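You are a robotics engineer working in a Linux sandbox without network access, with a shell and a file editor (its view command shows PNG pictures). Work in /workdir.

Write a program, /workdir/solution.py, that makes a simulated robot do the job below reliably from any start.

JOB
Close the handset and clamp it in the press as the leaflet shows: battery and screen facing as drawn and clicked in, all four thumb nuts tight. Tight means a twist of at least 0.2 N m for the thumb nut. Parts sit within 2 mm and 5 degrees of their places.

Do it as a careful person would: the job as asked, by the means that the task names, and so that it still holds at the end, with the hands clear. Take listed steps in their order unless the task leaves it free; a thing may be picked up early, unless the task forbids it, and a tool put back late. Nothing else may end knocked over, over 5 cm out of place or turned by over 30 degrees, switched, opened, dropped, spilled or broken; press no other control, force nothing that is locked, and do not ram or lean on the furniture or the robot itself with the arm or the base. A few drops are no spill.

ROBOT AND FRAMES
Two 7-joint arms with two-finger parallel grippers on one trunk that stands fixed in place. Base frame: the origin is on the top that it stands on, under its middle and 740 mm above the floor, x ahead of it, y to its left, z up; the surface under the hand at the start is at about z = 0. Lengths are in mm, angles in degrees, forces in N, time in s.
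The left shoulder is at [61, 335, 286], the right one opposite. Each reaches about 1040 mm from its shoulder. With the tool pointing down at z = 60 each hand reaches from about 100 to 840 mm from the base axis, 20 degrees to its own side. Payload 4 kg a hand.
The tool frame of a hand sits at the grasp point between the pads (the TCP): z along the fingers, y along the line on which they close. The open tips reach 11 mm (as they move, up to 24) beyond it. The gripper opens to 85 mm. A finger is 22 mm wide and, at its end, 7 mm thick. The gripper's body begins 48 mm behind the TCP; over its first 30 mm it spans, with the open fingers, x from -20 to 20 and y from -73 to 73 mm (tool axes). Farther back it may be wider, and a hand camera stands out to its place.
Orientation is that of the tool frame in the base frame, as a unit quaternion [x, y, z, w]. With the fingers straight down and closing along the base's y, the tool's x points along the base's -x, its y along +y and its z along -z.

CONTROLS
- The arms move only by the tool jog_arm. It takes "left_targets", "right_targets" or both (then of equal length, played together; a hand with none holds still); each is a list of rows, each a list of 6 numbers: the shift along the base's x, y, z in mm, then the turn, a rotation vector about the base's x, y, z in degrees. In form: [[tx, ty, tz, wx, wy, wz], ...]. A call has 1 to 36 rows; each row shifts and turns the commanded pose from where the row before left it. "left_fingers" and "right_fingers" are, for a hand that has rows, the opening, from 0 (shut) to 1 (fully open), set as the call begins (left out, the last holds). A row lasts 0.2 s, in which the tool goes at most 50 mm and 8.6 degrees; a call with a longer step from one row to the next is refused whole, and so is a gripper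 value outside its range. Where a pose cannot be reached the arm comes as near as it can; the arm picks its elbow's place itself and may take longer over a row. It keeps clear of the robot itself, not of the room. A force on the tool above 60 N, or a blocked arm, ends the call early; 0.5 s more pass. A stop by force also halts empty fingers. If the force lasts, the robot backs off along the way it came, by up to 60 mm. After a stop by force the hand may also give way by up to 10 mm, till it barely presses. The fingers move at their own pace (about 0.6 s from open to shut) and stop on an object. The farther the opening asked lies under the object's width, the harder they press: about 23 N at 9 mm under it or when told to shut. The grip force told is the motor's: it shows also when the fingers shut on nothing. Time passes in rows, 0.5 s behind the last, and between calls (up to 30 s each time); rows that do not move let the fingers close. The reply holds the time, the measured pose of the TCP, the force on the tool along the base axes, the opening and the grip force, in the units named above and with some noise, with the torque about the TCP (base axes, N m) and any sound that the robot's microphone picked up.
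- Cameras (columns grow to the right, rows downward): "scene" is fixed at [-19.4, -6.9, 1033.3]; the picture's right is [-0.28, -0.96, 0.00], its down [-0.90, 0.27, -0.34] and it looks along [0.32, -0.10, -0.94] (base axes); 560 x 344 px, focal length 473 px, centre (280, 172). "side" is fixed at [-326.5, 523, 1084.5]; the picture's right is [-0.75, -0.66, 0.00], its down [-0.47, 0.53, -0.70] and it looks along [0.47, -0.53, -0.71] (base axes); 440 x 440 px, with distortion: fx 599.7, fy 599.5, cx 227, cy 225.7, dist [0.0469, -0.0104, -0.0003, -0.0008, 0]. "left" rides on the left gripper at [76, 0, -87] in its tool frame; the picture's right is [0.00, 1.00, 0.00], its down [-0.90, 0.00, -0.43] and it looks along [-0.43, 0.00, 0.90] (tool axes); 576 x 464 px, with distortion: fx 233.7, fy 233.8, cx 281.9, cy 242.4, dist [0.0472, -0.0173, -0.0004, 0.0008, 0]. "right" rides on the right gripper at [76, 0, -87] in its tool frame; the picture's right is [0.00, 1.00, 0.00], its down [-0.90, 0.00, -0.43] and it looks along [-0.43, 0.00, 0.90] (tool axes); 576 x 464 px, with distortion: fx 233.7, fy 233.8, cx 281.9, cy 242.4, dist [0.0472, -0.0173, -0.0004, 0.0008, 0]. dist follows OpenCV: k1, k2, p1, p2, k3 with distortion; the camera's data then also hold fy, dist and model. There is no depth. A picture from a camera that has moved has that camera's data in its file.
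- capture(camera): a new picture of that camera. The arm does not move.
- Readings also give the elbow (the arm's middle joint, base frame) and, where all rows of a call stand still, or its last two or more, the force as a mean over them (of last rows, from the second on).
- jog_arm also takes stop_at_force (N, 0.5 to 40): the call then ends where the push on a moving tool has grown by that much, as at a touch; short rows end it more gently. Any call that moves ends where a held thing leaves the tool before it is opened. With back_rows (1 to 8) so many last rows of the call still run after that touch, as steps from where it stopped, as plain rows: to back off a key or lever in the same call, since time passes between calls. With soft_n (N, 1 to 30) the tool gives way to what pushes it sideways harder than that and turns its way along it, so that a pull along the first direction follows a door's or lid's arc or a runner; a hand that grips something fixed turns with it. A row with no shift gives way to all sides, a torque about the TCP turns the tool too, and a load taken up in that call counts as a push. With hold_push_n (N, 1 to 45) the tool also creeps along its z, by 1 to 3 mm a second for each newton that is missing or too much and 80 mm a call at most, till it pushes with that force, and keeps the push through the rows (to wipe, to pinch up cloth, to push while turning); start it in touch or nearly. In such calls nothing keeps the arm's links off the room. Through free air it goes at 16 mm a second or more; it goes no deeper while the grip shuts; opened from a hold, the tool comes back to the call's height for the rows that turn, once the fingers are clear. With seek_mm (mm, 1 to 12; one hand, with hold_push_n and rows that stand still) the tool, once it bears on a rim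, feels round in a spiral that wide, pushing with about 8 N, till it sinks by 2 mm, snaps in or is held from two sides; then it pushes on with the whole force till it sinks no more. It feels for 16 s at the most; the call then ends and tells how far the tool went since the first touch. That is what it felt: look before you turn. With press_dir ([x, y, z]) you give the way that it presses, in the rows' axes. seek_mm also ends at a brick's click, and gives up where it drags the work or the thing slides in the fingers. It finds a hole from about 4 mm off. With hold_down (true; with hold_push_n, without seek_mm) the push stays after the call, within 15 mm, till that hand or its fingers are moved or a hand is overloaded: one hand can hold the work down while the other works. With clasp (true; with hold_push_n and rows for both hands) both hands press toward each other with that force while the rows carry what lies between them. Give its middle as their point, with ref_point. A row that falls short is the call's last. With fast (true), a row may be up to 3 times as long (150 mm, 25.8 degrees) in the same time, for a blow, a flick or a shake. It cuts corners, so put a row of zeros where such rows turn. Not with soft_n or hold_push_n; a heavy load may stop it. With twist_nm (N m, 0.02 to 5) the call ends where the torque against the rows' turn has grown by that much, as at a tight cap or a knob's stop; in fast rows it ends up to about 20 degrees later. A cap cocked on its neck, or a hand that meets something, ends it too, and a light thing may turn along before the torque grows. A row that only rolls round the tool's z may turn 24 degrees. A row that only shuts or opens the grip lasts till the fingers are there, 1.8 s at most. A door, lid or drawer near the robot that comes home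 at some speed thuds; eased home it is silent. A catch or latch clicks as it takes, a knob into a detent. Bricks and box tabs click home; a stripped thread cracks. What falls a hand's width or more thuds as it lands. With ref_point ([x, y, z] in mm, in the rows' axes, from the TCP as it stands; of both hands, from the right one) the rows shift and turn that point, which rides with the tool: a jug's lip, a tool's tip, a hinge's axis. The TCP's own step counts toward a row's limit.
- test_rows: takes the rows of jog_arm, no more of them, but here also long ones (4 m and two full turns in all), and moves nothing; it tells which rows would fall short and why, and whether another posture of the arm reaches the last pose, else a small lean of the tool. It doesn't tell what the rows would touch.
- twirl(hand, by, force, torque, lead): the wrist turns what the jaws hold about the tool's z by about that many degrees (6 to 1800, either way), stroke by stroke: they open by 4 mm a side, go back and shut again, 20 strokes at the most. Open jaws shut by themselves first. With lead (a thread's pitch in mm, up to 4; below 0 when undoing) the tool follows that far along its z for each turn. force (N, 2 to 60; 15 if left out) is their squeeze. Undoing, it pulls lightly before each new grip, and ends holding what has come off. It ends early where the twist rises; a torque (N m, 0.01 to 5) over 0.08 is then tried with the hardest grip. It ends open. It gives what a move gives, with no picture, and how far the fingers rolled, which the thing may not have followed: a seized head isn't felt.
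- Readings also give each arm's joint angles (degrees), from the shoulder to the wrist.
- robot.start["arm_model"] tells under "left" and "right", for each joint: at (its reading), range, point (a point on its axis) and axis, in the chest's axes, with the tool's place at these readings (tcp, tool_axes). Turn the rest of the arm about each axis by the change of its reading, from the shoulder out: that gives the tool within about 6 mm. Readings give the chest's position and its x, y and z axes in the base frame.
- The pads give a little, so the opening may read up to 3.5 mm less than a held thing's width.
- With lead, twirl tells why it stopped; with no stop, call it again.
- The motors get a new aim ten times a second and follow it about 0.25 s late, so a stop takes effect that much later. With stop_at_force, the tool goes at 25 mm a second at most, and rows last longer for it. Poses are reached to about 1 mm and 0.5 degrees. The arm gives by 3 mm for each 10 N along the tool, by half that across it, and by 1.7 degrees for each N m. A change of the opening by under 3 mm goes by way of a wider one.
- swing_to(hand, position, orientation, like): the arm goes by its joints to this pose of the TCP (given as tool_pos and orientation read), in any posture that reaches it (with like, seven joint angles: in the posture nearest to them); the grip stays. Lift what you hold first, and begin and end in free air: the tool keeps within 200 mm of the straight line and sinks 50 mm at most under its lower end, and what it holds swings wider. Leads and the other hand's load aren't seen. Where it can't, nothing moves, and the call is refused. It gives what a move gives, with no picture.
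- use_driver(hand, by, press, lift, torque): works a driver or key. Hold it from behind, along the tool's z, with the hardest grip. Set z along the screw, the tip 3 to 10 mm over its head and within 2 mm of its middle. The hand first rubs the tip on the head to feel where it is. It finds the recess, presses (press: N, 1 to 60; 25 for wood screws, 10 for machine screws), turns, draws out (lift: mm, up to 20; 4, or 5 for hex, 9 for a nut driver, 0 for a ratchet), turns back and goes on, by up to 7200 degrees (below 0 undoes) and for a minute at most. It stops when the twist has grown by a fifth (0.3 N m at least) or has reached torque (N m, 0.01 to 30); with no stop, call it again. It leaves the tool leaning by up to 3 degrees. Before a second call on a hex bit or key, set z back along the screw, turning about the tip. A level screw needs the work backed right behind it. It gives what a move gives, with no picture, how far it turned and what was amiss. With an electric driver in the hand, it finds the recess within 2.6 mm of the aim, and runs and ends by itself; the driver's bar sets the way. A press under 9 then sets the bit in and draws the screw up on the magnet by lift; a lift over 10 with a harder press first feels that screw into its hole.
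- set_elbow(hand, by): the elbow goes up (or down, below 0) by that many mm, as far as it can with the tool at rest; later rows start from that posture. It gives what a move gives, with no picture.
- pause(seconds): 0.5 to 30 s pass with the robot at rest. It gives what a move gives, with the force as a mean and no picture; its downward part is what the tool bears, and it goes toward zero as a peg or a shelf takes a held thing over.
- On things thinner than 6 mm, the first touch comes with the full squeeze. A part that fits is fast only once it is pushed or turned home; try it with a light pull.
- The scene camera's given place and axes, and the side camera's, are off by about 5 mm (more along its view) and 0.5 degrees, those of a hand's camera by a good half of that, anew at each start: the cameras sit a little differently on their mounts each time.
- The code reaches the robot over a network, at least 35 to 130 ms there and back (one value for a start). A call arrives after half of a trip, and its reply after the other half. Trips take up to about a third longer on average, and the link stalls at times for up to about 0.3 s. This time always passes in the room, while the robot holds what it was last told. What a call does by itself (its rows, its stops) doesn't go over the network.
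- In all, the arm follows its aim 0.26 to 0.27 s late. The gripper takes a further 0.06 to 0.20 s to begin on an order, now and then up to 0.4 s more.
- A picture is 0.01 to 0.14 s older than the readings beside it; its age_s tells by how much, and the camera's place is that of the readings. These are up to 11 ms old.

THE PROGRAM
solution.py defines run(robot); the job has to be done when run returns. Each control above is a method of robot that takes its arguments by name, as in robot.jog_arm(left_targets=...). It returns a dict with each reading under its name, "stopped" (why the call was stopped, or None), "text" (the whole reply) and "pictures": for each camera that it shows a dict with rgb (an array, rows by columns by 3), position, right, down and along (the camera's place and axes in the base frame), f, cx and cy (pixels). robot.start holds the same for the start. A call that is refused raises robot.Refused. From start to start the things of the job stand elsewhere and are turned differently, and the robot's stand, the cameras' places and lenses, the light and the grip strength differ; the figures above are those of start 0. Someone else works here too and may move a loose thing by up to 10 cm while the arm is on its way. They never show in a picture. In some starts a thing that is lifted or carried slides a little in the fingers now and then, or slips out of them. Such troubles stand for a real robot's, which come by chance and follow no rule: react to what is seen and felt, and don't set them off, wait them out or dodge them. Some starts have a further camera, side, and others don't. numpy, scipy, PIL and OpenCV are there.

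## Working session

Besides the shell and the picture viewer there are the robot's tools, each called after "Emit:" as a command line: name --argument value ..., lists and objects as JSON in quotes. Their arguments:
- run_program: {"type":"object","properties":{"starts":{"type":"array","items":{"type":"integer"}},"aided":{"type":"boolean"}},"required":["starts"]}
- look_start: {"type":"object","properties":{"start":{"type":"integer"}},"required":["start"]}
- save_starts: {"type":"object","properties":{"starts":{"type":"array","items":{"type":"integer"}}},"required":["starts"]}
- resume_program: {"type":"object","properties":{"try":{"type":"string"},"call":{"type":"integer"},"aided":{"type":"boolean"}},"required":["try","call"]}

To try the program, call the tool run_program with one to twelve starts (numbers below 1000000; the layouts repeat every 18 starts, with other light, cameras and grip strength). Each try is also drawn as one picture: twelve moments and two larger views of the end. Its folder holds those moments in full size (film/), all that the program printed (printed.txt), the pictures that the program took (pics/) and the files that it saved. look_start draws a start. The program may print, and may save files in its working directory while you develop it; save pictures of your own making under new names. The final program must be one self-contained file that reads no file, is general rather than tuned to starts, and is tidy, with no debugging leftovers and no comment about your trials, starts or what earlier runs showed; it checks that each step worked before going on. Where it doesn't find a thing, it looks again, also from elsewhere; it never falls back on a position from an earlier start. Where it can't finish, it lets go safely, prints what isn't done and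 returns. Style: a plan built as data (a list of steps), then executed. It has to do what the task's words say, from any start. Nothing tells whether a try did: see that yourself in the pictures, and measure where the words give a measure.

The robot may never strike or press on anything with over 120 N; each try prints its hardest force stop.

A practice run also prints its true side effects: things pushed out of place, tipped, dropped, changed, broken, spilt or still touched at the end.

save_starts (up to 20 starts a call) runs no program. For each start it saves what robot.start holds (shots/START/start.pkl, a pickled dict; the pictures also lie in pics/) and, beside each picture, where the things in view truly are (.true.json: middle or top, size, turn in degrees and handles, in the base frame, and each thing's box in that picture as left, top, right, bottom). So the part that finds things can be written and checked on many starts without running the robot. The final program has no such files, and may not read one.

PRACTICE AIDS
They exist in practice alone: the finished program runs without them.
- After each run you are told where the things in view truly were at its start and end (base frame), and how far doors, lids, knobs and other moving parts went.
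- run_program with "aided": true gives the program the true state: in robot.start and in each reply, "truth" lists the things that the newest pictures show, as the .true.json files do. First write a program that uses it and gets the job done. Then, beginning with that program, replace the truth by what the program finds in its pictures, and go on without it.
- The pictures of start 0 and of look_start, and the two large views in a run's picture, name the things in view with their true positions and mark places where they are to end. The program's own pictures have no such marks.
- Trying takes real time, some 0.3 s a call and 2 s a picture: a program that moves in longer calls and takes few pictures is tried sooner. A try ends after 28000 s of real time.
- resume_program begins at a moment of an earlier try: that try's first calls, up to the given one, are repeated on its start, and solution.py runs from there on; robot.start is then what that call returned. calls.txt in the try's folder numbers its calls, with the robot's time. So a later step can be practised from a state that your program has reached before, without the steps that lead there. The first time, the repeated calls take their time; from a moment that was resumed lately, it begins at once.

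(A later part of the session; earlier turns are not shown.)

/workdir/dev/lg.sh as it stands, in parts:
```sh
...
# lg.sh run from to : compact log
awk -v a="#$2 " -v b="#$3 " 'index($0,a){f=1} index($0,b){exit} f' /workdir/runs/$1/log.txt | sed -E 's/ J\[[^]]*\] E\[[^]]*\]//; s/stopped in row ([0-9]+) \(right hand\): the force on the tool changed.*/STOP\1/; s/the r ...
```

```bash
cd /workdir/runs; for s in 72 73 74 75 76 77 78 79 80 81 82 83; do echo "== $s"; grep -E "^(DROPS|DROPPED|LANDED|PRINT|FAILED)" 045_start$s/log.txt | cut -c1-150; done
```

```text
== 72
DROPS ['battery', 'screen', 'thumb nut']
DROPPED battery at [-4.3 -7.9 95. ]
PRINT click the battery in: test drop
LANDED long battery [-4.6 -8.4 25. ] tilt 0 yaw -90.0
DROPPED screen at [-30.3  89.4  87.9]
PRINT click the screen in: test drop
LANDED new screen [-28.6  81.6  17. ] tilt 3 yaw -88.0
PRINT click the screen in: the fingers did not get hold of the screen
LANDED new screen [-28.6  85.6  17. ] tilt 2 yaw -87.0
PRINT click the screen in: the fingers did not get hold of the screen
LANDED new screen [-27.6  88.6  17. ] tilt 2 yaw -87.0
PRINT click the screen in: the screen is not seen in its place
LANDED new screen [-0.6 -0.4 28. ] tilt 0 yaw -90.0
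== 73
DROPS ['blue pad', 'screen', 'thumb nut']
DROPPED blue pad at [-19.   16.5  85.7]
PRINT lay the blue pad on the base: test drop
LANDED blue silicone pad [-10.6  12.7  28. ] tilt 9 yaw -85.0
DROPPED screen at [-0.3 -0.1 95.9]
PRINT click the screen in: test drop
LANDED new screen [-0.6 -0.3 29. ] tilt 0 yaw -90.0
== 74
DROPS ['red pad', 'open handset', 'thumb nut']
DROPPED open handset at [61.1 89.8 81.6]
PRINT lay the open handset on the pad: test drop
LANDED open handset [53.5 86.4 18. ] tilt 2 yaw -89.0
DROPPED red pad at [  1.2   0.  102.1]
PRINT lay the red pad on the screen: test drop
LANDED red silicone pad [-0.5  4.4 34. ] tilt 3 yaw -90.0
== 75
DROPS ['blue pad', 'screen', 'thumb nut']
DROPPED blue pad at [-37.2  67.3  82. ]
PRINT lay the blue pad on the base: test drop
LANDED blue silicone pad [-27.4  49.7  42. ] tilt 23 yaw -91.0
DROPPED screen at [-11.1  34.9  92.7]
PRINT click the screen in: test drop
LANDED new screen [-6.4 12.7 33. ] tilt 10 yaw -89.0
PRINT click the screen in: the screen is not seen in its place
LANDED new screen [-0.4 -0.3 29. ] tilt 0 yaw -90.0
PRINT click the screen in: the screen is not seen in its place
LANDED new screen [-0.4 -0.3 29. ] tilt 0 yaw -90.0
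PRINT click the screen in: the screen is not seen in its place
LANDED new screen [-0.4 -0.3 29. ] tilt 0 yaw -90.0
PRINT click the screen in: the screen is not seen in its place
FAILED click the screen in
== 76
DROPS ['battery', 'blue pad', 'thumb nut']
DROPPED blue pad at [-10.7  13.4  85.8]
PRINT lay the blue pad on the base: test drop
LANDED blue silicone pad [-9.6 10.6 28. ] tilt 9 yaw -89.0
DROPPED battery at [-14.7  95.2  91.1]
PRINT click the battery in: test drop
LANDED long battery [-16.6  83.6   5. ] tilt 10 yaw -92.0
PRINT click the battery in: the battery is not seen in its place
LANDED long battery [-3.6 -8.4 25. ] tilt 0 yaw -90.0
== 77
DROPS ['battery', 'screen', 'thumb nut']
DROPPED battery at [-3.4 66.8 92. ]
PRINT click the battery in: test drop
LANDED long battery [-4.9 39.8 24. ] tilt 23 yaw -89.0
PRINT click the battery in: the fingers did not get hold of the battery
LANDED long battery [-5.9 42.8 23. ] tilt 21 yaw -90.0
DROPPED screen at [-33.1  98.2  86.4]
PRINT click the screen in: test drop
LANDED new screen [-20.9  72.8  23. ] tilt 37 yaw -94.0
PRINT click the screen in: the fingers met something on their way down
LANDED new screen [-20.9  72.8  23. ] tilt 37 yaw -93.0
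PRINT click the screen in: the fingers met something on their way down
LANDED new screen [-21.   72.7  23. ] tilt 37 yaw -93.0
PRINT click the screen in: the fingers met something on their way down
LANDED new screen [-21.   72.7  23. ] tilt 36 yaw -93.0
PRINT click the screen in: the fingers did not get hold of the screen
FAILED click the screen in
== 78
DROPS ['battery', 'red pad', 'thumb nut']
DROPPED battery at [ 0.7 92.4 91.2]
PRINT click the battery in: test drop
LANDED long battery [-2.2 81.   7. ] tilt 0 yaw -89.0
DROPPED red pad at [ 67.8 174.6  81.9]
PRINT lay the red pad on the screen: test drop
LANDED red silicone pad [ 70.8 174.   14. ] tilt 12 yaw -91.0
PRINT lay the red pad on the screen: no red pad is to be seen within reach
LANDED red silicone pad [ 70.9 174.   14. ] tilt 12 yaw -91.0
PRINT lay the red pad on the screen: no red pad is to be seen within reach
LANDED red silicone pad [ 71. 174.  14.] tilt 12 yaw -91.0
PRINT lay the red pad on the screen: no red pad is to be seen within reach
LANDED red silicone pad [ 71. 174.  14.] tilt 12 yaw -91.0
PRINT lay the red pad on the screen: no red pad is to be seen within reach
FAILED lay the red pad on the screen
== 79
DROPS ['blue pad', 'battery', 'thumb nut']
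DROPPED blue pad at [-8.9 19.6 85.1]
PRINT lay the blue pad on the base: test drop
LANDED blue silicone pad [-16.2  18.8  29. ] tilt 9 yaw -85.0
DROPPED battery at [-4.8 -8.1 96.3]
PRINT click the battery in: test drop
LANDED long battery [-5.2 -9.2 25. ] tilt 0 yaw -90.0
== 80
DROPS ['screen', 'open handset', 'thumb nut']
DROPPED open handset at [17.5 42.5 87.8]
PRINT lay the open handset on the pad: test drop
LANDED open handset [22.7 71.3 24. ] tilt 39 yaw -85.0
PRINT lay the open handset on the pad: the fingers met something on their way down
LANDED open handset [22.7 71.3 24. ] tilt 39 yaw -85.0
PRINT lay the open handset on the pad: the fingers met something on their way down
LANDED open handset [22.7 71.3 24. ] tilt 38 yaw -85.0
PRINT lay the open handset on the pad: the fingers met something on their way down
LANDED open handset [22.7 72.3 23. ] tilt 34 yaw -85.0
PRINT lay the open handset on the pad: the fingers met something on their way down
FAILED lay the open handset on the pad
== 81
DROPS ['battery', 'blue pad', 'thumb nut']
DROPPED blue pad at [-17.6  24.7  85.3]
PRINT lay the blue pad on the base: test drop
LANDED blue silicone pad [-14.6  20.8  34. ] tilt 33 yaw -89.0
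PRINT lay the blue pad on the base: the fingers did not get hold of the blue pad
LANDED blue silicone pad [-14.6  19.8  29. ] tilt 10 yaw -84.0
DROPPED battery at [-9.6 94.5 90.7]
PRINT click the battery in: test drop
LANDED long battery [-7.6 68.8 13. ] tilt 48 yaw -90.0
== 82
DROPS ['open handset', 'screen', 'thumb nut']
DROPPED open handset at [40.4 60.1 86.3]
PRINT lay the open handset on the pad: test drop
LANDED open handset [42.6 63.3 28. ] tilt 68 yaw -90.0
PRINT lay the open handset on the pad: the fingers did not get hold of the open handset
LANDED open handset [42.6 63.3 28. ] tilt 68 yaw -90.0
PRINT lay the open handset on the pad: the fingers did not get hold of the open handset
LANDED open handset [42.6 63.3 28. ] tilt 68 yaw -90.0
PRINT lay the open handset on the pad: the fingers did not get hold of the open handset
LANDED open handset [42.6 63.3 28. ] tilt 68 yaw -90.0
PRINT lay the open handset on the pad: the fingers did not get hold of the open handset
FAILED lay the open handset on the pad
== 83
DROPS ['battery', 'blue pad', 'thumb nut']
DROPPED blue pad at [-75.8  89.2  78.5]
PRINT lay the blue pad on the base: test drop
LANDED blue silicone pad [-69.1  83.7  19. ] tilt 4 yaw -88.0
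DROPPED battery at [-20.7 170.4  86.8]
PRINT click the battery in: test drop
LANDED long battery [-27.1 156.7  14. ] tilt 17 yaw -104.0
PRINT lay the red pad on the screen: the red pad is not where it was seen
```

```bash
cd /workdir/dev; cat c_see.py
```

```text
# ---------------------------------------------------------------- pictures

class Mount:
    """How the hand's camera sits off the place that the robot gives for it."""
    error = np.eye(4)


class View:
    """A picture of the hand's camera."""

    def __init__(self, picture, tool, gap, mount, load=()):
        self.image, self.tool, self.mount = np.float32(picture["rgb"]), tool, mount
        self.given = frame(picture["position"])
        self.given[:3, :3] = np.transpose([picture["right"], picture["down"], picture["along"]])
        self.focal = np.array([picture["f"], picture.get("fy", picture["f"])])
        self.centre = np.array([picture["cx"], picture["cy"]])
        self.lens = picture.get("dist", np.zeros(5))
        self.free = np.zeros(self.image.shape[:2], np.uint8)
        self.free[4:-75, 4:-4] = 1          # the gripper's body fills the lowest rows
        for block in finger_blocks(gap) + ([load] if len(load) else []):
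            cv2.fillConvexPoly(self.free, cv2.convexHull(self.project(apply(tool, block)).astype(np.int32)), 0)
        self.free = cv2.erode(self.free, np.ones((5, 5), np.uint8))

    @property
    def camera(self):
        return self.given @ self.mount.error

    def project(self, points, camera=None):
        """The columns and rows at which these points show."""
        seen = apply(inverse(self.camera if camera is None else camera), points)
        flat = np.clip(seen[..., :2] / np.maximum(seen[..., 2:], 1), -1.6, 1.6)
        square = np.minimum((flat ** 2).sum(-1, keepdims=True), 3)
        k1, k2, p1, p2, k3 = self.lens
        radial = 1 + square * (k1 + square * (k2 + square * k3)) + 2 * (flat @ [p2, p1])[..., None]
        return (flat * radial + square * [p2, p1]) * self.focal + self.centre

    def colours(self, pixels):
        if not pixels.size:
            return np.zeros((*pixels.shape[:-1], 3))
        grid = np.float32(pixels).reshape(-1, *pixels.shape[-2:])
        return cv2.remap(self.image, grid, None, cv2.INTER_CUBIC).reshape(*pixels.shape[:-1], 3)

    def shows(self, pixels):
        columns, rows = np.moveaxis(np.clip(pixels, 0, np.array(self.free.shape[::-1]) - 1).astype(int), -1, 0)
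        return self.free[rows, columns] > 0


@functools.cache
def outline(size, corner):
    """Points round a rectangle with rounded corners, and their outward normals."""
    points, normals = [], []
    for quarter in range(4):
        turn = spin(90 * quarter)[:3, :3]
        ahead, aside = np.roll(size[:2], quarter) / 2 - corner
        count = int(aside / 2)
        angles = np.radians(np.r_[np.zeros(count), np.arange(7.5, 90, 15) if corner > 2 else []])
        offsets = np.r_[(np.arange(count) + 0.5) / max(count, 1) * 2 - 1, np.ones(len(angles) - count)] * aside
        outward = np.c_[np.cos(angles), np.sin(angles), 0 * angles]
        points.append((np.c_[0 * angles + ahead, offsets, 0 * angles] + corner * outward) @ turn.T)
        normals.append(outward @ turn.T)
    return np.concatenate(points), np.concatenate(normals)


@dataclass
class Looks:
    """What a part looks like."""
    levels: tuple           # the heights that its underside is likely to rest at
    least: float            # the least score at which it counts as seen
    tint: tuple             # the mix of red, green and blue in which it outshines what lies round it
    patches: list           # (colour, points); the first one sets the brightness
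    inlays: tuple = ()      # (size, middle, 1 if it outshines the rest, else -1)


DARK, BLACK, WHITE, GREY = (43, 37, 31), (41, 37, 33), (183, 165, 137), (110, 98, 83)
PAD_POINTS = lattice((-55, -20, 20, 55), (-24, 0, 24), [2])
LOOKS = {
    BASE: Looks((0,), 0.6, (1, 0, -0.6),
                [(GREY, lattice((-74, -30, 0, 30, 74), (-57, 0, 57), [8])),
                 (DARK, np.r_[lattice((-65, 65), (-27, 27), [24]), lattice((-59, 59), (-32.5, 32.5), [24])])]),
    BLUE_PAD: Looks((14, 5, 0), 0.6, (-1, 0, 1), [((46, 86, 124), PAD_POINTS)]),
    RED_PAD: Looks((14, 5, 0), 0.6, (1, -1, 0), [((138, 45, 26), PAD_POINTS)]),
    HANDSET: Looks((14, 5, 0), 0.35, (1, 0.3, -0.7),
                   [((126, 111, 91), lattice((-25, 2, 30), [18.5], [2.6])),
                    (DARK, lattice((-35, -5, 25), (-18, 0), [0])),
                    ((132, 70, 21), lattice([54], (0, 6, 12), [2])),
                    ((104, 78, 50), lattice([43], (-20, -8, 4), [-1]))],
                   [((20, 13), (-25, 18.5, 2.6), 1), ((26, 13), (2.1, 18.5, 2.6), 1), ((24, 13), (30.2, 18.5, 2.6), 1),
                    ((7.5, 21.7), (54, 6.2, 2.1), 1), ((80.6, 34), (-2.6, -7.5, -0.3), -1)]),
    BATTERY: Looks((14, 5, 0), 0.35, (0.3, 0, -1),
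                   [((165, 108, 20), lattice([36], (-11, 0, 11), [2])),
                    (DARK, lattice((-36, -14, -2, 26), (-11, 0, 11), [2])),
                    (WHITE, lattice([-26], (-10, 0, 10), [2]))],
                   [((9.4, 24.3), (-26.1, 0, 2.3), -1)]),
    SCREEN: Looks((14, 5, 0), 0.45, (0.5, 0.5, 0.5),
                  [(WHITE, lattice((-49, 49, 58), (-10, 10), [2])),
                   (DARK, lattice((-38, 0, 38), (-19, 0, 19), [2])),
                   (WHITE, lattice([53.3], (-15, 15), [2])), (GREY, lattice([-53.3], (-15, 15), [2]))],
                  [((88.7, 50.7), (0, 0, 2.5), -1)]),
    SLEEVE: Looks((0, 5), 0.28, (0.7, 0.5, 0), [(WHITE, ring(5.2, 9.5)), (DARK, ring(0.7, 9.5))]),
    NUT: Looks((0, 5), 0.2, (1, -1, 0), [((157, 29, 20), ring(8, 7.5)), (DARK, ring(0.7, 7.5))]),
    KNOB: Looks((23, 18), 0.45, (-0.5, -0.5, -0.5), [(BLACK, np.r_[ring(5, 8), ring(11, 8)])]),
    PLATE: Looks((5, 0), 0.3, (-2.5, 1.6, 0.6), [(BLACK, ring(9, 30))]),
}


def edges(shape, eye):
    """The edges that a part shows to an eye in its frame: points, their directions, the ways outward."""
    points, normals = outline(shape.size, shape.corner)
    along, top, bottom = np.cross(UP, normals), shape.size[2] / 2, shape.hub - shape.size[2] / 2
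    rays = (eye - points) / norm(eye)
    facing = (rays * normals).sum(1)
    apart = facing * abs(rays[:, 2]) * (top - bottom) > 0.012 * norm(eye)
    found = []
    for side, height in ((1, top), (-1, bottom)):
        if side * (eye[2] - height) > 0:
            chosen = (facing <= 0) | apart
            found.append((points[chosen] + height * UP, along[chosen], normals[chosen]))
            if shape.bore and abs(eye[2]) > 0.4 * norm(eye):
                found.append((normals * shape.bore / 2 + side * top * UP, along, -normals))
            if shape.hub and side < 0:
                near = apart & (facing > 0)
                found.append((normals[near] * HUB_RADIUS - top * UP, along[near], normals[near]))
        else:
            chosen = (facing > 0) & ((facing < 0.35) | bool(shape.bore))    # more aslant, what it rests on shows
            found.append((points[chosen] + height * UP, along[chosen], normals[chosen] + side * UP))
    if shape.hub:       # seen from the side, the hub's end stands out
        end = normals * HUB_RADIUS - top * UP
        behind = end + (eye - end) * shape.hub / (eye[2] + top)
        chosen = (norm(behind[:, :2]) > shape.corner + 1) & (facing * (eye[2] + top) > 0)
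        found.append((end[chosen], along[chosen], 0 * end[chosen] - UP))
    if shape.round and norm(eye[:2]) > 0.3 * norm(eye):
        reach = np.degrees(np.arccos(min(1, shape.corner / norm(eye[:2]))))
        for angle in azimuth(eye) + np.array([reach, -reach]):
            line = apply(spin(angle), lattice([shape.corner], [0], np.arange(bottom + 2, top - 1, 2.5)))
            found.append((line, 0 * line + UP, line * [1, 1, 0]))
    for size, middle, sign in LOOKS[shape].inlays if eye[2] > 0.2 * norm(eye) else ():
        points, normals = outline(size, 1)
        found.append((points + middle, np.cross(UP, normals), sign * normals))
    if shape is PLATE:
        points, *ways = edges(KNOB, eye - PLATE.waist * UP)
        found.append((points + PLATE.waist * UP, *ways))
    return [np.concatenate(each) for each in zip(*found)]


def matches(shape, pose, view, reach):
    """For the part's edge points in view: the nearby edge in the picture, its normal and its contrast."""
    points, *ways = edges(shape, apply(inverse(pose), view.camera[:3, 3]))
    pixels = view.project(apply(pose, points))
    along, outward = (view.project(apply(pose, points + 0.1 * way)) - pixels for way in ways)
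    along /= np.maximum(norm(along), 1e-9)[:, None]
    across = along[:, ::-1] * [1, -1]
    across *= np.where((across * outward).sum(1, keepdims=True) < 0, -1, 1)
    steps = np.arange(-reach - 1.5, reach + 1.6, 0.5)
    lines = pixels[:, None] + steps[:, None] * across[:, None]
    profile = view.colours(lines + np.multiply.outer([-1, 0, 1], along)[:, :, None]).mean(0)
    drop = profile[:, :-2] - profile[:, 2:]
    change = np.maximum(drop @ LOOKS[shape].tint, 0.1 * norm(drop))
    before, here, after = change[:, :-2], change[:, 1:-1], change[:, 2:]
    peaks = np.where((here >= before) & (here > after), here, 0)
    places = steps[2:-2] + 0.25 * (before - after) / np.minimum(before - 2 * here + after, -1e-6)
    best = np.arange(len(points)), (np.sqrt(peaks) * np.exp(-0.5 * (steps[2:-2] / reach) ** 2)).argmax(1)
    targets = pixels + np.clip(places[best], -reach - 1, reach + 1)[:, None] * across
    seen = view.shows(lines).all(1)
    return points[seen], targets[seen], across[seen], np.minimum(peaks[best][seen] / 6, 1)


def fit(shape, pose, views, play, reaches=(5, 3, 2, 1.5), mount_play=(0,) * 6, axes=None):
    """Move a part's pose, within its play along and about its axes, till its edges meet the pictures'.

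    With mount_play the camera's mount is corrected as well. With axes the play is in that frame.
    """
    axes = pose if axes is None else axes
    spread, values, mount = np.r_[play, mount_play], np.zeros(12), views[0].mount
    free, first, inner = np.flatnonzero(spread), mount.error, inverse(axes) @ pose

    def state(values):
        return axes @ frame(values[:3], values[3:6]) @ inner, first @ frame(values[6:9], values[9:])

    def misses(values):
        at, error = state(values)
        return np.concatenate([((view.project(apply(at, points), view.given @ error) - targets) * across).sum(1)
                               for view, (points, targets, across, _) in zip(views, found)])

    for reach in reaches:
        found = [matches(shape, state(values)[0], view, reach) for view in views]
        contrast, miss = np.concatenate([each[3] for each in found]), misses(values)
        rates = np.array([misses(values + 0.01 * np.eye(12)[k]) - miss for k in free]).T * 100
        change = np.zeros(len(free))
        for scale in (reach, reach / 2, reach / 4, reach / 4):
            weights = contrast ** 2 / (1 + ((miss + rates @ change) / scale) ** 2) ** 2
            change = -np.linalg.solve(rates.T * weights @ rates + np.diag(spread[free] ** -2.0),
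                                      rates.T * weights @ miss + values[free] / spread[free] ** 2)
        values[free] += change
        mount.error = state(values)[1]
    return state(values)[0]


def support(shape, pose, view, share=0.6):
    """The share of the part's edges that the picture bears out; zero if too few of them are in view."""
    points, targets, _, contrast = matches(shape, pose, view, 1.5)
    if len(points) <= share * len(edges(shape, apply(inverse(pose), view.camera[:3, 3]))[0]):
        return 0.0
    return np.mean(contrast * np.exp(-(norm(view.project(apply(pose, points)) - targets) / 1.2) ** 2))


def resemblance(patches, pose, view):
    """How well the picture's colours agree with the patches', from 0 to 1, however bright the light."""
    gain, scores = None, []
    for colour, points in patches:
        pixels = view.project(apply(pose, points))
        if view.shows(pixels).any():
            wanted = np.log(np.add(colour, 40))
            errors = np.log(np.maximum(view.colours(pixels[view.shows(pixels)]), 0) + 40) - wanted
            light, hue = errors.mean(1), errors.std(1) / (0.08 + 0.45 * wanted.std())
            gain = np.clip(np.median(light), -0.35, 0.35) if gain is None else gain
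            if colour is DARK:
                light, hue = np.maximum(light, gain), hue / 4
            scores.append(np.exp(-((light - gain) / 0.55) ** 2 - hue ** 2).mean())
    return np.sqrt(np.mean(scores) * min(scores)) if scores else 0.0


def likeness(shape, pose, view):
    """How well the picture's colours agree with the part's. A round one's hole shows only from near its axis."""
    eye = apply(inverse(pose), view.camera[:3, 3])
    openness = np.clip(eye[2] / norm(eye) / 0.6, -1, 1) if shape.bore else 1
    patches = [(colour, points * [1, 1, openness]) for colour, points in LOOKS[shape].patches]
    if not shape.bore or slope(pose) < 60:
        return resemblance(patches if abs(openness) == 1 else patches[:1], pose, view)
    side = np.concatenate([ring(shape.corner, shape.waist + height, 20)[[-1, 0, 1]] for height in (-2.5, 0, 2.5)])
    upper = resemblance([(patches[0][0], side)], pose @ spin(azimuth(pose[2, :2])), view)   # its ends lie in the shade
    return max(upper, resemblance(patches[:1], pose, view) * (abs(openness) == 1))


def proposals(shape, rest, view, count):
    """The poses, turned and shifted from a way of resting, at which a part's outline fits best."""
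    cell, eye = min(3, shape.size[1] / 13), view.camera[:3, 3]
    cells = fft.next_fast_len(int(2.2 * eye[2] / cell))
    span, top = (np.arange(cells) - cells / 2) * cell, rest[2, 3] + shape.size[2 * bool(slope(rest) < 80)] / 2
    ground = lattice(eye[0] + span, eye[1] + span, [top]).reshape(cells, cells, 3)
    pixels = view.project(ground)
    along_x, along_y = np.gradient(cv2.GaussianBlur(view.colours(pixels) @ np.float32(LOOKS[shape].tint), (0, 0), 0.8))
    spectrum = fft.fft2((along_x + 1j * along_y) * view.shows(pixels) / (np.hypot(along_x, along_y) + 4))
    points, _, outward = edges(shape, apply(inverse(rest), 1e4 * UP))
    yaws = range(0, 360, 6 if not shape.round else 20 if slope(rest) > 1 else 360)
    scores = []
    for yaw in yaws:
        turn, pattern = (spin(yaw) @ rest)[:2, :3], np.zeros_like(spectrum)
        np.add.at(pattern, tuple(np.rint(turn @ points.T / cell).astype(int)), -outward @ turn.T @ [1, 1j])
        scores.append(fft.ifft2(spectrum * fft.fft2(pattern).conj()).real / len(points))
    best = np.max(scores, 0)
    peaks = np.argwhere((best == cv2.dilate(best, np.ones((7, 7)))) & (best > 0.12))
    peaks = sorted(map(tuple, peaks), key=lambda peak: -best[peak])[:count]
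    return [frame(ground[peak] * [1, 1, 0]) @ spin(yaws[np.argmax([score[peak] for score in scores])]) @ rest
            for peak in peaks]


def score(shape, pose, view):
    return support(shape, pose, view) * likeness(shape, pose, view)


def agreement(shape, pose, views):
    """How well these pictures together bear out the part's edges."""
    return np.mean([support(shape, pose, view) ** 2 for view in views] or 0) ** 0.5


def showing(part, views):
    """The pictures that have most of the part in view, not too far aslant."""
    return [view for view in views if norm(view.camera[:2, 3] - part.position[:2]) < 1.3 * view.camera[2, 3]
            and support(part.shape, part.pose, view) > 0]


def nearest(views, pose):
    return sorted(views, key=lambda view: norm(view.camera[:3, 3] - pose[:3, 3]))[:6]


def along_sight(pose, view, rise):
    """The pose moved along the view's line of sight, till it has risen by so much."""
    ray = pose[:3, 3] - view.camera[:3, 3]
    return frame(ray * rise / ray[2]) @ pose


def facing(shape, pose, view):
    """The pose, or the pose turned end for end if that looks more like the picture."""
    return max((pose, pose @ spin(180)), key=lambda each: score(shape, each, view))


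def resting(shape, view, chance, levels):
    """Yield poses at which a picture may show a part that rests level."""
    rests = [frame((0, 0, level + shape.size[2] / 2)) for level in levels[::2]]
    for rest in rests + [frame((0, 0, levels[0] + 7), (0, 90, 0))] * (shape is SLEEVE):
        for pose in proposals(shape, rest, view, 16 if shape.bore else 4):
            if chance(pose[:3, 3]):
                pose = fit(shape, pose, [view], (5, 5, 0, 0, 0, 5), (4, 2), axes=frame(pose[:3, 3]))
                yield facing(shape, pose, view)


def leaning(shape, view, chance):
    """Yield poses at which a picture may show a flat part that leans on something.

    A narrowed outline tells how far the part is tilted, but not which way; both are tried.
    """
    for height, tilt in itertools.product((14, 34), (0, 30, 45, 57, 67)):
        for pose in proposals(shape, frame((0, 0, height), (tilt, 0, 0)), view, 2):
            level = pose @ frame(turn=(-tilt, 0, 0))
            _, aside, above = apply(inverse(level), view.camera[:3, 3])
            aslant = np.arctan2(-aside, above)
            for side in (1, -1) if chance(pose[:3, 3]) else ():
                roll = np.degrees(aslant + side * np.arccos(np.cos(np.radians(tilt)) * np.cos(aslant)))
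                start = facing(shape, level @ frame(turn=(roll, 0, 0)), view)
                yield fit(shape, start, [view], (8, 8, 8, 20, 10, 8), (7, 5, 4, 3, 2))


def tumbled(shape, view, chance, views):
    """Yield poses at which a picture may show a round part in any attitude; the other views give the range."""
    for tilt in (0, 90):
        for pose in proposals(shape, frame((0, 0, 20), (0, tilt, 0)), view, 12):
            if not chance(pose[:3, 3]):
                continue
            sight = frame(pose[:3, 3], tipping(view.camera[:3, 3] - pose[:3, 3]))
            side_on = sight @ frame(-pose[:3, 3]) @ pose
            starts = [side_on @ frame(turn=(0, turn, 0)) for turn in (-35, 0, 35)] if tilt else [pose, sight]
            pose = max((fit(shape, start, [view], (4, 4, 0, 25, 25, 25), (4, 3, 2), axes=sight) for start in starts),
                       key=lambda each: score(shape, each, view))
            if score(shape, pose, view) > 0.25:
                others = [other for other in nearest(views, pose) if other is not view]
                poses = [along_sight(pose, view, height - pose[2, 3]) for height in range(7, 85, 3)]
                agreed = [agreement(shape, each, others) for each in poses]
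                if max(agreed) > 0.3:
                    yield poses[np.argmax(agreed)]


def measure(shape, pose, views, levels):
    """The part that lies near this pose, as the pictures that show it place it.

    It rests level on one of the levels, unless a pose of its own fits clearly better.
    """
    views = showing(Part(shape, pose), views)
    if not views:
        return Part(shape, pose)
    clearest = max(views, key=lambda view: score(shape, pose, view))
    poses = [pose, pose @ frame(2 * shape.waist * UP) @ FLIP] if shape.hub else [pose]
    rests = [along_sight(levelled(each), clearest, level - Part(shape, levelled(each)).bottom)
             for each, level in itertools.product(poses, levels)]
    play = (3, 3, 0, 0, 0, 5 * bool(slope(pose) > 60 or not shape.bore))
    tried = [(0, fit(shape, rest, views, play, (4, 2.5, 1.5), axes=frame(rest[:3, 3])))
             for rest in sorted(rests, key=lambda rest: -agreement(shape, rest, views))[:3]]
    play = (3, 3, 3, 15, 15, 0 if shape.bore else 5)
    tried += [(0.1, fit(shape, each, views, play, (4, 3, 3, 2, 2, 1.5))) for each in poses]
    pose = max(tried, key=lambda each: agreement(shape, each[1], views) - each[0])[1]
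    scores = np.array([score(shape, pose, view) for view in views])
    best = np.sqrt(np.sort(np.r_[scores, 0.6 * scores.max() * (len(views) < 3)])[-2:].prod())
    return Part(shape, pose, best, [view for view, each in zip(views, scores) if each > 0.4 * best])


def find(shape, views, wanted, chance, levels, fallen=False):
    """Up to so many parts of a shape. chance(point) tells how likely one is to lie there, from 0 to 1.

    Fallen parts are looked for in any attitude, not only as resting on the levels.
    """
    if shape is PLATE:
        knobs = find(KNOB, views, wanted, chance, np.add(levels, 18), fallen)
        return [plate_at(knob, levels) for knob in knobs]
    found, parts = [], []
    for view in views:
        if not fallen:
            poses = resting(shape, view, chance, levels)
        else:
            poses = tumbled(shape, view, chance, views) if shape.round else leaning(shape, view, chance)
        for pose in poses:
            if score(shape, pose, view) > 0.15 and not any(
                    view in part.views and norm(pose[:2, 3] - part.position[:2]) < 4
                    and abs(pose[:3, 2] @ part.pose[:3, 2]) > 0.95 for part in found):
                found.append(measure(shape, pose, views, levels))
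    for part in found:      # much looks like a tumbled part in a picture or two, so all must bear it out
        if shape.round and (fallen or part.lying):
            part.score *= agreement(shape, part.pose, showing(part, views))
    found = [part for part in found if part.score > LOOKS[shape].least and part.bottom > -2 and chance(part.position)]
    for part in found:
        part.score *= chance(part.position)
    for part in sorted(found, key=lambda part: min(slope(part.pose), 40) / 2000 - part.score):
        if all(norm(part.position - other.position) > 0.9 * shape.size[1] for other in parts):
            parts.append(part)
    return parts[:wanted]


def base_in(view, least):
    """The pose of the press's base, or None if it doesn't show. The camera's mount may still be off."""
    rest = frame((0, 0, BASE.size[2] / 2))
    for pose in proposals(BASE, rest, view, 4):
        pose = fit(BASE, pose, [view], (5, 5, 6, 3, 3, 5), (4, 4, 3, 2, 1.5))
        if score(BASE, pose, view) > least:
            return frame(pose[:3, 3] * [1, 1, 0]) @ spin(wrap(2 * azimuth(pose[:3, 0])) / 2) @ rest
    return None


def plate_at(knob, levels):
    """The clear plate under its knob."""
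    views = nearest(knob.views, knob.pose)
    upright = knob.pose if knob.pose[2, 2] > 0 else knob.pose @ FLIP
    play = (1, 1, 1, *[8 * bool(slope(upright) > 1)] * 2, 6)
    poses = [fit(PLATE, upright @ inverse(KNOB_ON_PLATE) @ spin(yaw), views, play, (8, 6, 4, 3, 2), axes=upright)
             for yaw in range(0, 180, 9)]
    return measure(PLATE, max(poses, key=lambda pose: sum(support(PLATE, pose, view) for view in views)), views, levels)
```

```bash
cd /workdir/dev; cat vw.py p20.py falls.py ed.py
```

```text
from ds import *
SH={s.name:s for s in (BASE,BLUE_PAD,HANDSET,BATTERY,SCREEN,RED_PAD,SLEEVE,PLATE,NUT)}
def rv(run,k):
    f=glob.glob(f'/workdir/runs/{run}/v{k:03d}.pkl')[0]; p=pic(f); m=Mount(); m.error=p['state']['mount']
    v=View(p,tool_of(p),p['read']['right_finger_gap'],m); v.tag=p['tag']; v.truth=p['truth']; v.state=p['state']; return v
def crop(v,point,half=110,k=3,items=()):
    im=draw(v,list(items),k,None,False); c=np.clip((v.project(np.array(point,float))*k).astype(int),half*k,np.array(im.shape[1::-1])-half*k)
    return im[c[1]-half*k:c[1]+half*k,c[0]-half*k:c[0]+half*k].copy()
exec(compile(open('/workdir/dev/d_job.py').read(),'/workdir/dev/d_job.py','exec'),globals())
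class Fake:
    Refused=ValueError
    def __init__(s,run): s.start=pickle.load(open(f'/workdir/runs/{run}/start.pkl','rb'))
def worker(run,k):
    """worker as it was at picture k"""
    w=Worker(Fake(run)); p=pic(f'/workdir/runs/{run}/v{k:03d}.pkl'); S=p['state']; P=lambda p:p and Part(SH[p[0]],p[1])
    w.base,w.seated,w.loose=P(S['base']),{k:P(p) for k,p in S['seated'].items()},[P(p) for p in S['loose']]
    w.spots,w.held,w.grip,w.mount.error=[P(p) if isinstance(p,tuple) else Part(SLEEVE,frame(p+[0,0,9.5])) for p in S['spots']],P(S['held']),S['grip'],S['mount']; w.arm.reply=p['read']
    w.stands={SH[k]:p for k,p in S.get('stands',{}).items()}; w.fallen={SH[k] for k in S.get('fallen',())}; w.fell_at=S.get('fell_at'); w.setbacks=S.get('setbacks',0); return w
def desc(w,T): t=tipping(-T[:3,2]); return '%s h%.0f tilt%.0f tw%.0f J%s'%(T[:3,3].round(),azimuth((frame(turn=-t)@T)[:3,0]),norm(t),w.arm.chain.twist(T),None if (j:=w.arm.chain.solve(T)) is None else j.round())
from falls import *
from multiprocessing import Pool
def one(f):
    run,sh,c,tilt,yaw,ks,k0,at=f; sh=SH[sh.name]; t=time.time()
    if len(ks)<11: return ''
    w=worker(run,ks[0]); V=[rv(run,k) for k in ks[:11]]; w.loose=[]
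    levels=(0,5,14,w.deck,19,w.deck+GUIDE_TOP,w.stack)
    n=sh.count-sum(p.shape is sh for p in w.seated.values())
    F=find(sh,V,n+2,functools.partial(w.chance,sh,anywhere=True),levels,True)
    T=[np.array(x['centre']) for v in V for x in v.truth if NAMES.get(x['name']) is sh]
    cen=lambda p: apply(p.pose,[0,0,13]) if sh is PLATE else p.position
    hit=[p for p in F if norm(cen(p)-c)<8]; false=[p for p in F if min(norm(cen(p)-x) for x in T)>8]
    ang=lambda p: np.degrees(np.arccos(np.clip(p.pose[2,2],-1,1)))
    s=''.join(' err %s tilt %.0f yaw %.0f sc %.2f n%d'%((cen(p)-c).round(1),ang(p),(azimuth(p.pose[:3,0])-yaw+90)%180-90 if not sh.bore else 0,p.score,len(p.views)) for p in hit[:1]) or ' MISSED'
    return '%s %s t%d:%s | false %s %.0fs'%(run[2:3]+'/'+run[9:],sh.name[-7:],tilt,s,[('%.2f'%p.score,len(p.views)) for p in false],time.time()-t)
if __name__=='__main__':
    F=[f for f in cached() if eval(sys.argv[1],dict(globals(),run=f[0],sh=f[1],tilt=f[3]))]
    for x in Pool(2).imap(one,F): x and print(x,flush=True)
import sys,re; sys.path.insert(0,'/workdir/dev')
from vw import *
def falls(pattern='0[34][09]_start*'):
    """(run, shape, true centre, tilt, yaw, indices of the survey's pictures, first picture, where the hand was)"""
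    out=[]
    for d in sorted(glob.glob('/workdir/runs/'+pattern),key=lambda d:(d.split('_start')[0],int(d.split('start')[1]))):
        run=d.split('/')[-1]; txt=open(d+'/log.txt').read()
        for m in re.finditer('DROPPED',txt):
            block=txt[m.end():]; name=block.split(' at')[0].strip(); block=block.split('\n===')[0]
            ks=[int(k) for k in re.findall(r'capture v(\d+) survey',block.split('@ survey')[0])]; k0=int(re.search(r'capture v(\d+)',block)[1])
            old=[t['centre'] for k in range(k0-1,max(k0-30,0),-1) for t in pic(f'{d}/v{k:03d}.pkl')['truth'] or [] if NAMES.get(t['name']) is SH[name]]
            p=pic(f'{d}/v{k0:03d}.pkl'); T=[t for k in [k0]+ks for t in pic(f'{d}/v{k:03d}.pkl')['truth'] if NAMES.get(t['name']) is SH[name]]
            if SH[name].bore: T=[t for t in T if min(norm(np.subtract(t['centre'],o)) for o in old)>3]
            if T: out.append((run,SH[name],np.array(T[0]['centre']),T[0].get('tilt',0),T[0]['yaw']+90,ks,k0,np.array(p['read']['right_tool_pos'])))
    return out
def cached():
    if not os.path.exists('falls.pkl'): pickle.dump([(f[0],f[1].name,*f[2:]) for f in falls()],open('falls.pkl','wb'))
    return [(f[0],SH[f[1]],*f[2:]) for f in pickle.load(open('falls.pkl','rb'))]
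if __name__=='__main__':
    ims=[]
    for run,sh,c,tilt,yaw,ks,k0,at in cached():
        if run[:3]=='040' and ks and (tilt>5):
            print(run,sh.name,c,tilt,yaw,ks[:3],len(ks))
            v=min((rv(run,k) for k in ks[:11]),key=lambda v:norm(v.camera[:3,3]-c)+500*(not v.shows(v.project(c))))
            im=cv2.resize(crop(v,c,100 if sh is PLATE else 45,4),(300,300),interpolation=cv2.INTER_AREA); cv2.putText(im,f'{run[9:]} t{tilt}',(5,20),0,.7,(0,255,255),2); ims.append(im)
    ims=(ims+[ims[0]*0]*20)[:20]; cv2.imwrite('a.png',np.vstack([np.hstack(ims[i:i+5]) for i in range(0,20,5)]))
def sub(f,a,b):
    s=open(f).read(); assert s.count(a)==1,(f,s.count(a),a); open(f,'w').write(s.replace(a,b))
def span(f,a,b,new):
    s=open(f).read(); i=s.index(a); j=s.index(b,i) if b else len(s); open(f,'w').write(s[:i]+new+s[j:])
```

```bash
cd /workdir/dev; for s in 75 ; do echo "== $s"; n=$(grep -n "DROPPED screen" ../runs/045_start$s/log.txt | cut -d: -f1); tail -n +$n ../runs/045_start$s/log.txt | grep -E "^@|SETBACK|LANDED|inspect" | grep -v "^@    \(sleeve\|thumb\|clear\|red\)" | cut -c1-190 | head -70; done
```

```text
== 75
SETBACK in bring test drop
@ recover  cpu 0.0
@ check_press at [ 345.4 -104.7    8. ] slope 0.0 err [0.4 0.3 0. ] yaw 0.1 ttilt 0 cpu 0.0
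LANDED new screen [-6.4 12.7 33. ] tilt 10 yaw -89.0
  #225 capture v051 inspect screen
  #228 capture v052 inspect screen
  #231 capture v053 inspect screen
@   measure score 0.39 err [-1.2 -0.6  5.6 -8.9  9.2  0.1]
@   measure score 0.30 err [-2.1  0.2  2.5  3.4 -3.9  1.2]
@   measure score 0.23 err [ 0.6  4.  14.8 23.5  1.   0.8]
@   measure score 0.36 err [-0.6 -1.2  2.3 16.5 -1.2  4. ]
@   measure score 0.27 err [-1.  -0.1  2.   2.7 -2.9  1.2]
@   measure score 0.13 err [ 0.   5.  19.1 36.1 -2.  -1.7]
@   measure score 0.23 err [-1.1  1.   1.7  1.6 -1.1 -0.8]
@   measure score 0.15 err [ 0.   2.  11.9 51.6 11.1 -0.4]
@   measure score 0.16 err [ 0.   0.3 12.6 55.2  0.1  0.6]
@   measure score 0.22 err [-1.5 -0.4 -1.6  0.8 -2.3  0.6]
@   measure score 0.25 err [-0.   0.1 -0.1  0.1 -0.7  0.1]
@   measure score 0.19 err [-0.1 -0.5 -0.5 -1.5 -0.2  0.7]
@   measure score 0.48 err [-1.9 -0.4 -5.8 28.1 -9.3  0.1]
@   measure score 0.15 err [ 1.1  0.2 -5.  28.9  0.5  0.1]
@   measure score 0.26 err [-1.1 -1.3 -0.9 49.3  6.   0.3]
@   measure score 0.30 err [  0.1  -1.8 -12.3 -41.4   4.4  -0.1]
@   measure score 0.36 err [0.4 0.9 1.5 1.1 0.2 0. ]
@   measure score 0.25 err [ 0.8 -0.1 -0.6 -0.3  0.8 -0. ]
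@   measure score 0.22 err [-0.4 -0.3 -0.5 58.4 -5.5  0.7]
@   measure score 0.13 err [ 1.4  0.8 31.9 25.7 -1.1 -0.4]
@   measure score 0.13 err [  0.5   3.9  28.6 -13.6   1.9   0.2]
@   measure score 0.15 err [  0.1  -0.3  -2.4 -57.9  13.8   0.2]
@   measure score 0.26 err [-0.2 -1.6  7.  12.2  5.8 -0.1]
@   measure score 0.23 err [  4.3  -2.4  13.9 -32.    4.1   0.8]
@   measure score 0.16 err [ 1.6 -0.1 13.6 -0.9 18.6 -0.9]
@   measure score 0.14 err [  1.3  -0.4   8.1   5.4 -33.1  -0.1]
@   measure score 0.14 err [  0.9   0.   14.   -0.6 -48.6  -0.1]
@   measure score 0.13 err [ 0.2 -0.5 13.5 -6.5 49.6 -0.8]
@   measure score 0.18 err [ 2.5  0.4  7.9 -4.9 20.5  0.7]
@   measure score 0.11 err [15.4 -1.3 48.7 -1.5 29.3 -0.5]
@   measure score 0.11 err [ 1.  -0.2 13.4 -1.1 52.5 -0.2]
@   measure score 0.27 err [ 1.   0.3 -1.5  3.4 -1.6  0.2]
@   measure score 0.13 err [-0.2 -0.5 15.3 -6.5 58.7  0. ]
@   measure score 0.17 err [ 3.3  0.4 10.2 -4.8 46.8  0.9]
@   measure score 0.11 err [15.  -1.7 46.4 -0.2  5.3 -0.2]
@   measure score 0.49 err [  0.2  -1.8   0.1 -23.3  -1.5   0.3]
@   measure score 0.23 err [ 0.  -0.2 -4.1 31.2  3.4 -0.5]
@   measure score 0.30 err [ -1.9   1.5  -9.8 -43.8  -0.2  -0. ]
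@   measure score 0.31 err [ 0.4  1.3 -5.5 37.1  4.7  0.1]
@   measure score 0.14 err [ 5.1 -4.6 20.6 18.4 -0.1  0.4]
@   measure score 0.36 err [-0.  -0.2 -0.   0.4  0.4  0.1]
@   measure score 0.30 err [ -3.1   0.3 -14.4  56.8   4.2   0.1]
@   measure score 0.21 err [ -3.1   2.1 -12.3  53.6   2.3   0.6]
@   measure score 0.11 err [  4.2   0.7  15.2 -28.   -1.8  -0.1]
@   measure score 0.20 err [ 0.9 -1.1 -0.5 29.4  8.3 -0.6]
@   measure score 0.21 err [ 0.1  0.  -0.5 -0.1  0.   0. ]
@   measure score 0.14 err [  2.4   3.3  23.5 -24.6  -3.2   0.2]
@   measure score 0.14 err [  3.1   3.4  19.5 -12.7  -1.1  -0.2]
@ inspect screen NOT SEEN cpu 5.6
@ survey 
@    screen [339.3 -91.5  33.1] slope 10 score 0.65 n8
@ confirm screen at [339.5 -91.7  33.1] slope 9.6 err [0.5 0.3 6.1] yaw -179.4 ttilt 10 cpu 0.4
@ pick  cpu 91.5
@ lower short 9.8 cpu 0.0
@ set_aside  cpu 5.3
@ confirm screen at [281.1  15.3  16. ] slope 0.0 err [0.1 0.3 0. ] yaw 0.3 ttilt 0 cpu 0.2
@ pick  cpu 0.4
@ gauge screen change [-0.1  0.3  1.6  0.2 -0.1  0. ] at [ 345.6 -104.    80.3] slope 0.4 err [-0.4 -0.   2.3] yaw 0.1 ttilt 2 cpu 0.0
@ bring  cpu 97.4
@ lower short 2.3 cpu 0.0
  #315 capture v073 inspect screen
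  #319 capture v074 inspect screen
  #322 capture v075 inspect screen
```

```bash
cd /workdir/dev; for p in "77 screen" "80 open" "82 open" "78 red"; do set -- $p; echo "== $1"; n=$(grep -n "DROPPED $2" ../runs/045_start$1/log.txt | cut -d: -f1); tail -n +$n ../runs/045_start$1/log.txt | grep -E -B3 "SETBACK in pick|^@ confirm|^@    $2" | grep -v "^@    \(sleeve\|thumb\|clear\|batt\)\|^--\|pause" | sed -E 's/ J\[[^]]*\] E\[[^]]*\]//; s/stopped in row ([0-9]+) \(right hand\): the force on the tool changed.*/STOP\1/; s/ cpu [0-9.]+$//' | cut -c1-170 | head -34; done
```

```text
== 77
  #347 capture v085 survey 
@ survey 
@    screen [275.8  20.1  26.6] slope 29 score 0.68 n8
  #354 jog_a targ=5 fing=71 t594/1619 [290.8, 49.7, 80.9] h-3.3 tilt29.3 gap70.9 F[-1 -1  0] Tz-0.01 
  #356 capture v088 confirm screen
@ confirm screen at [275.2  17.9  24.1] slope 37.2 err [ 0.2 -0.1 18.1] yaw 0.5 ttilt 37
  #357 jog_a targ=1 t596/1623 [290.8, 40.5, 53.5] h-3.3 tilt37.2 gap70.9 F[-1  0  0] Tz0.06 
  #358 jog_a targ=5 stop=6 t598/1624 [293.3, 30.7, 42.5] h-3.7 tilt37.0 gap70.9 F[-1  0  0] Tz0.01 STOP5
SETBACK in pick the fingers met something on their way down
  #406 capture v103 survey 
@ survey 
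@    screen [275.9  20.3  26.8] slope 29 score 0.66 n8
  #413 jog_a targ=5 fing=71 t706/1821 [307.3, 47.5, 80.8] h-3.3 tilt28.7 gap70.7 F[ 0  0 -1] Tz0.01 
  #415 capture v106 confirm screen
@ confirm screen at [275.9  18.   24. ] slope 37.0 err [ 0.9  0.  18. ] yaw -0.4 ttilt 37
  #416 jog_a targ=1 t708/1825 [309.9, 38.2, 55.3] h-3.5 tilt37.0 gap70.7 F[0 1 1] Tz0.01 
  #417 jog_a targ=6 stop=6 t710/1826 [308.9, 35.7, 49.8] h-3.5 tilt37.0 gap70.7 F[0 0 1] Tz-0.01 STOP4
SETBACK in pick the fingers met something on their way down
  #474 capture v124 survey 
@ survey 
@    screen [275.9  18.   24.3] slope 36 score 0.82 n8
  #481 jog_a targ=6 fing=71 t831/1994 [290.8, 55.0, 75.1] h-3.0 tilt36.0 gap70.7 F[0 0 0] Tz0.00 
  #483 capture v127 confirm screen
@ confirm screen at [275.5  18.4  24. ] slope 37.1 err [ 0.5  0.4 18. ] yaw -0.3 ttilt 37
  #484 jog_a targ=1 t834/1997 [292.2, 44.6, 57.1] h-3.5 tilt36.9 gap70.7 F[ 0 -1  0] Tz-0.02 
  #485 jog_a targ=6 stop=6 t836/1999 [291.8, 30.6, 41.9] h-3.5 tilt36.9 gap70.7 F[ 0 -1  2] Tz-0.02 STOP6
SETBACK in pick the fingers met something on their way down
  #534 capture v142 survey 
@ survey 
@    screen [275.9  16.3  21.9] slope 43 score 0.56 n7
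  #542 set_e by=300 t944/2159 [279.4, -31.1, 93.7] h-1.7 tilt27.6 gap30.6 F[0 0 0] Tz0.01 
  #544 capture v145 confirm screen
@ confirm screen at [275.9  18.2  23.9] slope 36.9 err [ 0.9  0.2 17.9] yaw 179.9 ttilt 36
  #547 jog_a targ=1 t950/2164 [276.5, -8.7, 51.0] h-1.7 tilt33.7 gap30.5 F[1 2 3] Tz0.01 
== 80
  #150 capture v039 survey 
@ survey 
@    open handset [367.7  17.6  25. ] slope 41 score 0.62 n6
  #157 jog_a targ=6 fing=66 t265/852 [358.9, 60.5, 73.8] h6.4 tilt41.2 gap66.2 F[0 0 0] Tz0.00 
  #159 capture v042 confirm open handset
@ confirm open handset at [367.8  17.6  25.1] slope 41.0 err [-0.2  0.6 22.6] yaw 2.6 ttilt 39
  #160 jog_a targ=1 t268/856 [364.0, 45.4, 58.9] h6.5 tilt41.0 gap66.2 F[0 1 0] Tz0.02 
  #161 jog_a targ=6 stop=6 t269/857 [365.0, 39.6, 51.7] h6.5 tilt40.8 gap66.2 F[ 0 -1  1] Tz-0.03 STOP5
SETBACK in pick the fingers met something on their way down
  #208 capture v057 survey 
@ survey 
@    open handset [367.9  15.6  22.5] slope 33 score 0.58 n6
  #215 jog_a targ=5 fing=71 t373/1031 [327.7, 46.8, 76.9] h7.3 tilt32.9 gap71.2 F[ 0 -1  0] Tz0.03 
  #217 capture v060 confirm open handset
@ confirm open handset at [368.1  15.8  22.1] slope 32.4 err [ 0.1 -1.2 18.6] yaw 2.7 ttilt 39
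  #218 jog_a targ=1 t375/1034 [334.3, 35.5, 58.5] h7.5 tilt32.5 gap71.2 F[1 0 0] Tz0.02 
  #219 jog_a targ=6 stop=6 t377/1036 [335.3, 24.5, 40.3] h7.6 tilt32.4 gap71.2 F[0 0 2] Tz0.05 STOP6
SETBACK in pick the fingers met something on their way down
  #266 capture v075 survey 
@ survey 
@    open handset [367.6  17.6  24.9] slope 39 score 0.63 n6
  #273 jog_a targ=5 fing=71 t480/1381 [355.2, 58.0, 75.0] h3.0 tilt39.5 gap70.8 F[-1 -1  0] Tz0.00 
  #275 capture v078 confirm open handset
@ confirm open handset at [367.9  17.9  24.7] slope 39.2 err [-0.1  0.9 21.2] yaw 2.7 ttilt 38
  #276 jog_a targ=1 t483/1385 [352.6, 43.7, 58.1] h3.4 tilt39.2 gap70.8 F[-1  0  0] Tz0.03 
  #277 jog_a targ=6 stop=6 t484/1386 [353.4, 38.5, 52.1] h3.3 tilt39.1 gap70.8 F[1 1 1] Tz-0.01 STOP5
SETBACK in pick the fingers met something on their way down
  #324 capture v093 survey 
@ survey 
@    open handset [368.4  19.   23.7] slope 35 score 0.63 n6
  #331 jog_a targ=5 fing=71 t589/1599 [322.1, 53.5, 76.3] h4.2 tilt35.2 gap71.3 F[ 0  0 -1] Tz0.00 
  #333 capture v096 confirm open handset
@ confirm open handset at [368.7  19.   23.6] slope 35.5 err [ 0.7  1.  20.1] yaw 2.3 ttilt 34
  #334 jog_a targ=1 t591/1603 [322.7, 39.3, 57.3] h4.8 tilt35.0 gap71.3 F[0 0 0] Tz0.00 
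== 82
@    open handset [388.6   7.6  29.9] slope 69 score 0.61 n7
  #167 jog_a targ=2 fing=39 t301/996 [387.5, -0.9, 113.2] h0.1 tilt0.5 gap39.6 F[0 0 0] Tz-0.01 
  #169 capture v047 confirm open handset
@ confirm open handset at [388.7   7.3  29.7] slope 68.8 err [ 0.7 -0.7 26.2] yaw 0.0 ttilt 68
  #172 jog_a targ=1 t306/999 [388.2, -0.7, 65.7] h0.1 tilt1.7 gap39.6 F[0 0 0] Tz0.02 
  #173 jog_a targ=1 t307/1000 [388.2, -2.1, 65.6] h-0.3 tilt1.1 gap39.6 F[1 0 0] Tz-0.02 
  #174 jog_a targ=1 fing=21 t308/1001 [388.3, -2.1, 65.5] h-0.3 tilt1.1 gap21.1 F[ 0 -1  0] Tz-0.01 
SETBACK in pick the fingers did not get hold of the open handset
@    open handset [388.6   7.4  30.2] slope 69 score 0.63 n6
  #252 jog_a targ=3 fing=39 t462/1477 [403.4, -2.1, 112.4] h0.0 tilt0.7 gap38.5 F[ 0 -1  0] Tz-0.01 
  #254 capture v073 confirm open handset
@ confirm open handset at [388.5   7.3  29.9] slope 68.8 err [ 0.5 -0.7 26.4] yaw -0.0 ttilt 68
  #255 jog_a targ=1 t465/1480 [402.5, -2.2, 90.9] h0.0 tilt1.3 gap38.5 F[-1  0  0] Tz0.02 
  #256 jog_a targ=5 stop=6 t467/1481 [403.4, -1.6, 66.0] h-0.1 tilt1.3 gap38.5 F[0 0 0] Tz0.01 
  #257 jog_a targ=1 fing=21 t468/1481 [403.4, -1.6, 65.9] h-0.1 tilt1.3 gap21.5 F[ 0  0 -1] Tz0.00 
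SETBACK in pick the fingers did not get hold of the open handset
@    open handset [388.5   8.   30.3] slope 70 score 0.60 n7
  #335 jog_a targ=2 fing=39 t624/1788 [372.7, 0.4, 113.2] h-0.1 tilt0.6 gap39.4 F[0 0 0] Tz0.01 
  #337 capture v099 confirm open handset
@ confirm open handset at [388.5   7.6  29.9] slope 69.6 err [ 0.5 -0.4 26.4] yaw 0.0 ttilt 68
  #340 jog_a targ=1 t629/1793 [373.5, -1.0, 66.9] h-0.0 tilt0.5 gap39.4 F[0 0 0] Tz0.04 
  #341 jog_a targ=1 t629/1793 [373.2, -0.9, 65.4] h0.3 tilt0.3 gap39.4 F[ 0 -1  0] Tz0.01 
  #342 jog_a targ=1 fing=21 t630/1794 [373.7, -0.6, 65.7] h0.3 tilt0.3 gap21.1 F[1 0 0] Tz0.00 
SETBACK in pick the fingers did not get hold of the open handset
@    open handset [388.7   7.3  30. ] slope 68 score 0.63 n6
  #420 jog_a targ=3 fing=39 t788/2002 [420.5, -3.0, 111.5] h0.2 tilt2.1 gap38.3 F[-1  0 -1] Tz0.02 
  #422 capture v125 confirm open handset
@ confirm open handset at [388.5   7.3  29.6] slope 68.5 err [ 0.5 -0.7 26.1] yaw 0.1 ttilt 68
  #424 jog_a targ=6 stop=6 t792/2005 [417.3, -2.4, 66.5] h0.0 tilt1.4 gap38.3 F[ 0 -1  0] Tz-0.01 
  #425 jog_a targ=1 t792/2005 [418.7, -2.1, 65.4] h0.0 tilt1.4 gap38.3 F[ 0  0 -1] Tz-0.04 
  #426 jog_a targ=1 fing=21 t794/2006 [418.7, -2.1, 65.3] h0.0 tilt1.4 gap21.7 F[0 0 0] Tz0.02 
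SETBACK in pick the fingers did not get hold of the open handset
== 78
  #328 capture v075 survey 
@ survey 
@    red pad [365.9  68.8  14.1] slope 13 score 0.91 n6
SETBACK in pick no red pad is to be seen within reach
  #383 capture v093 survey 
@ survey 
@    red pad [365.9  68.7  13.7] slope 13 score 0.66 n6
SETBACK in pick no red pad is to be seen within reach
  #439 capture v111 survey 
@ survey 
@    red pad [366.   68.7  14.1] slope 14 score 0.46 n6
SETBACK in pick no red pad is to be seen within reach
  #488 capture v126 survey 
@ survey 
@    red pad [365.8  68.8  14. ] slope 13 score 0.31 n6
SETBACK in pick no red pad is to be seen within reach
```

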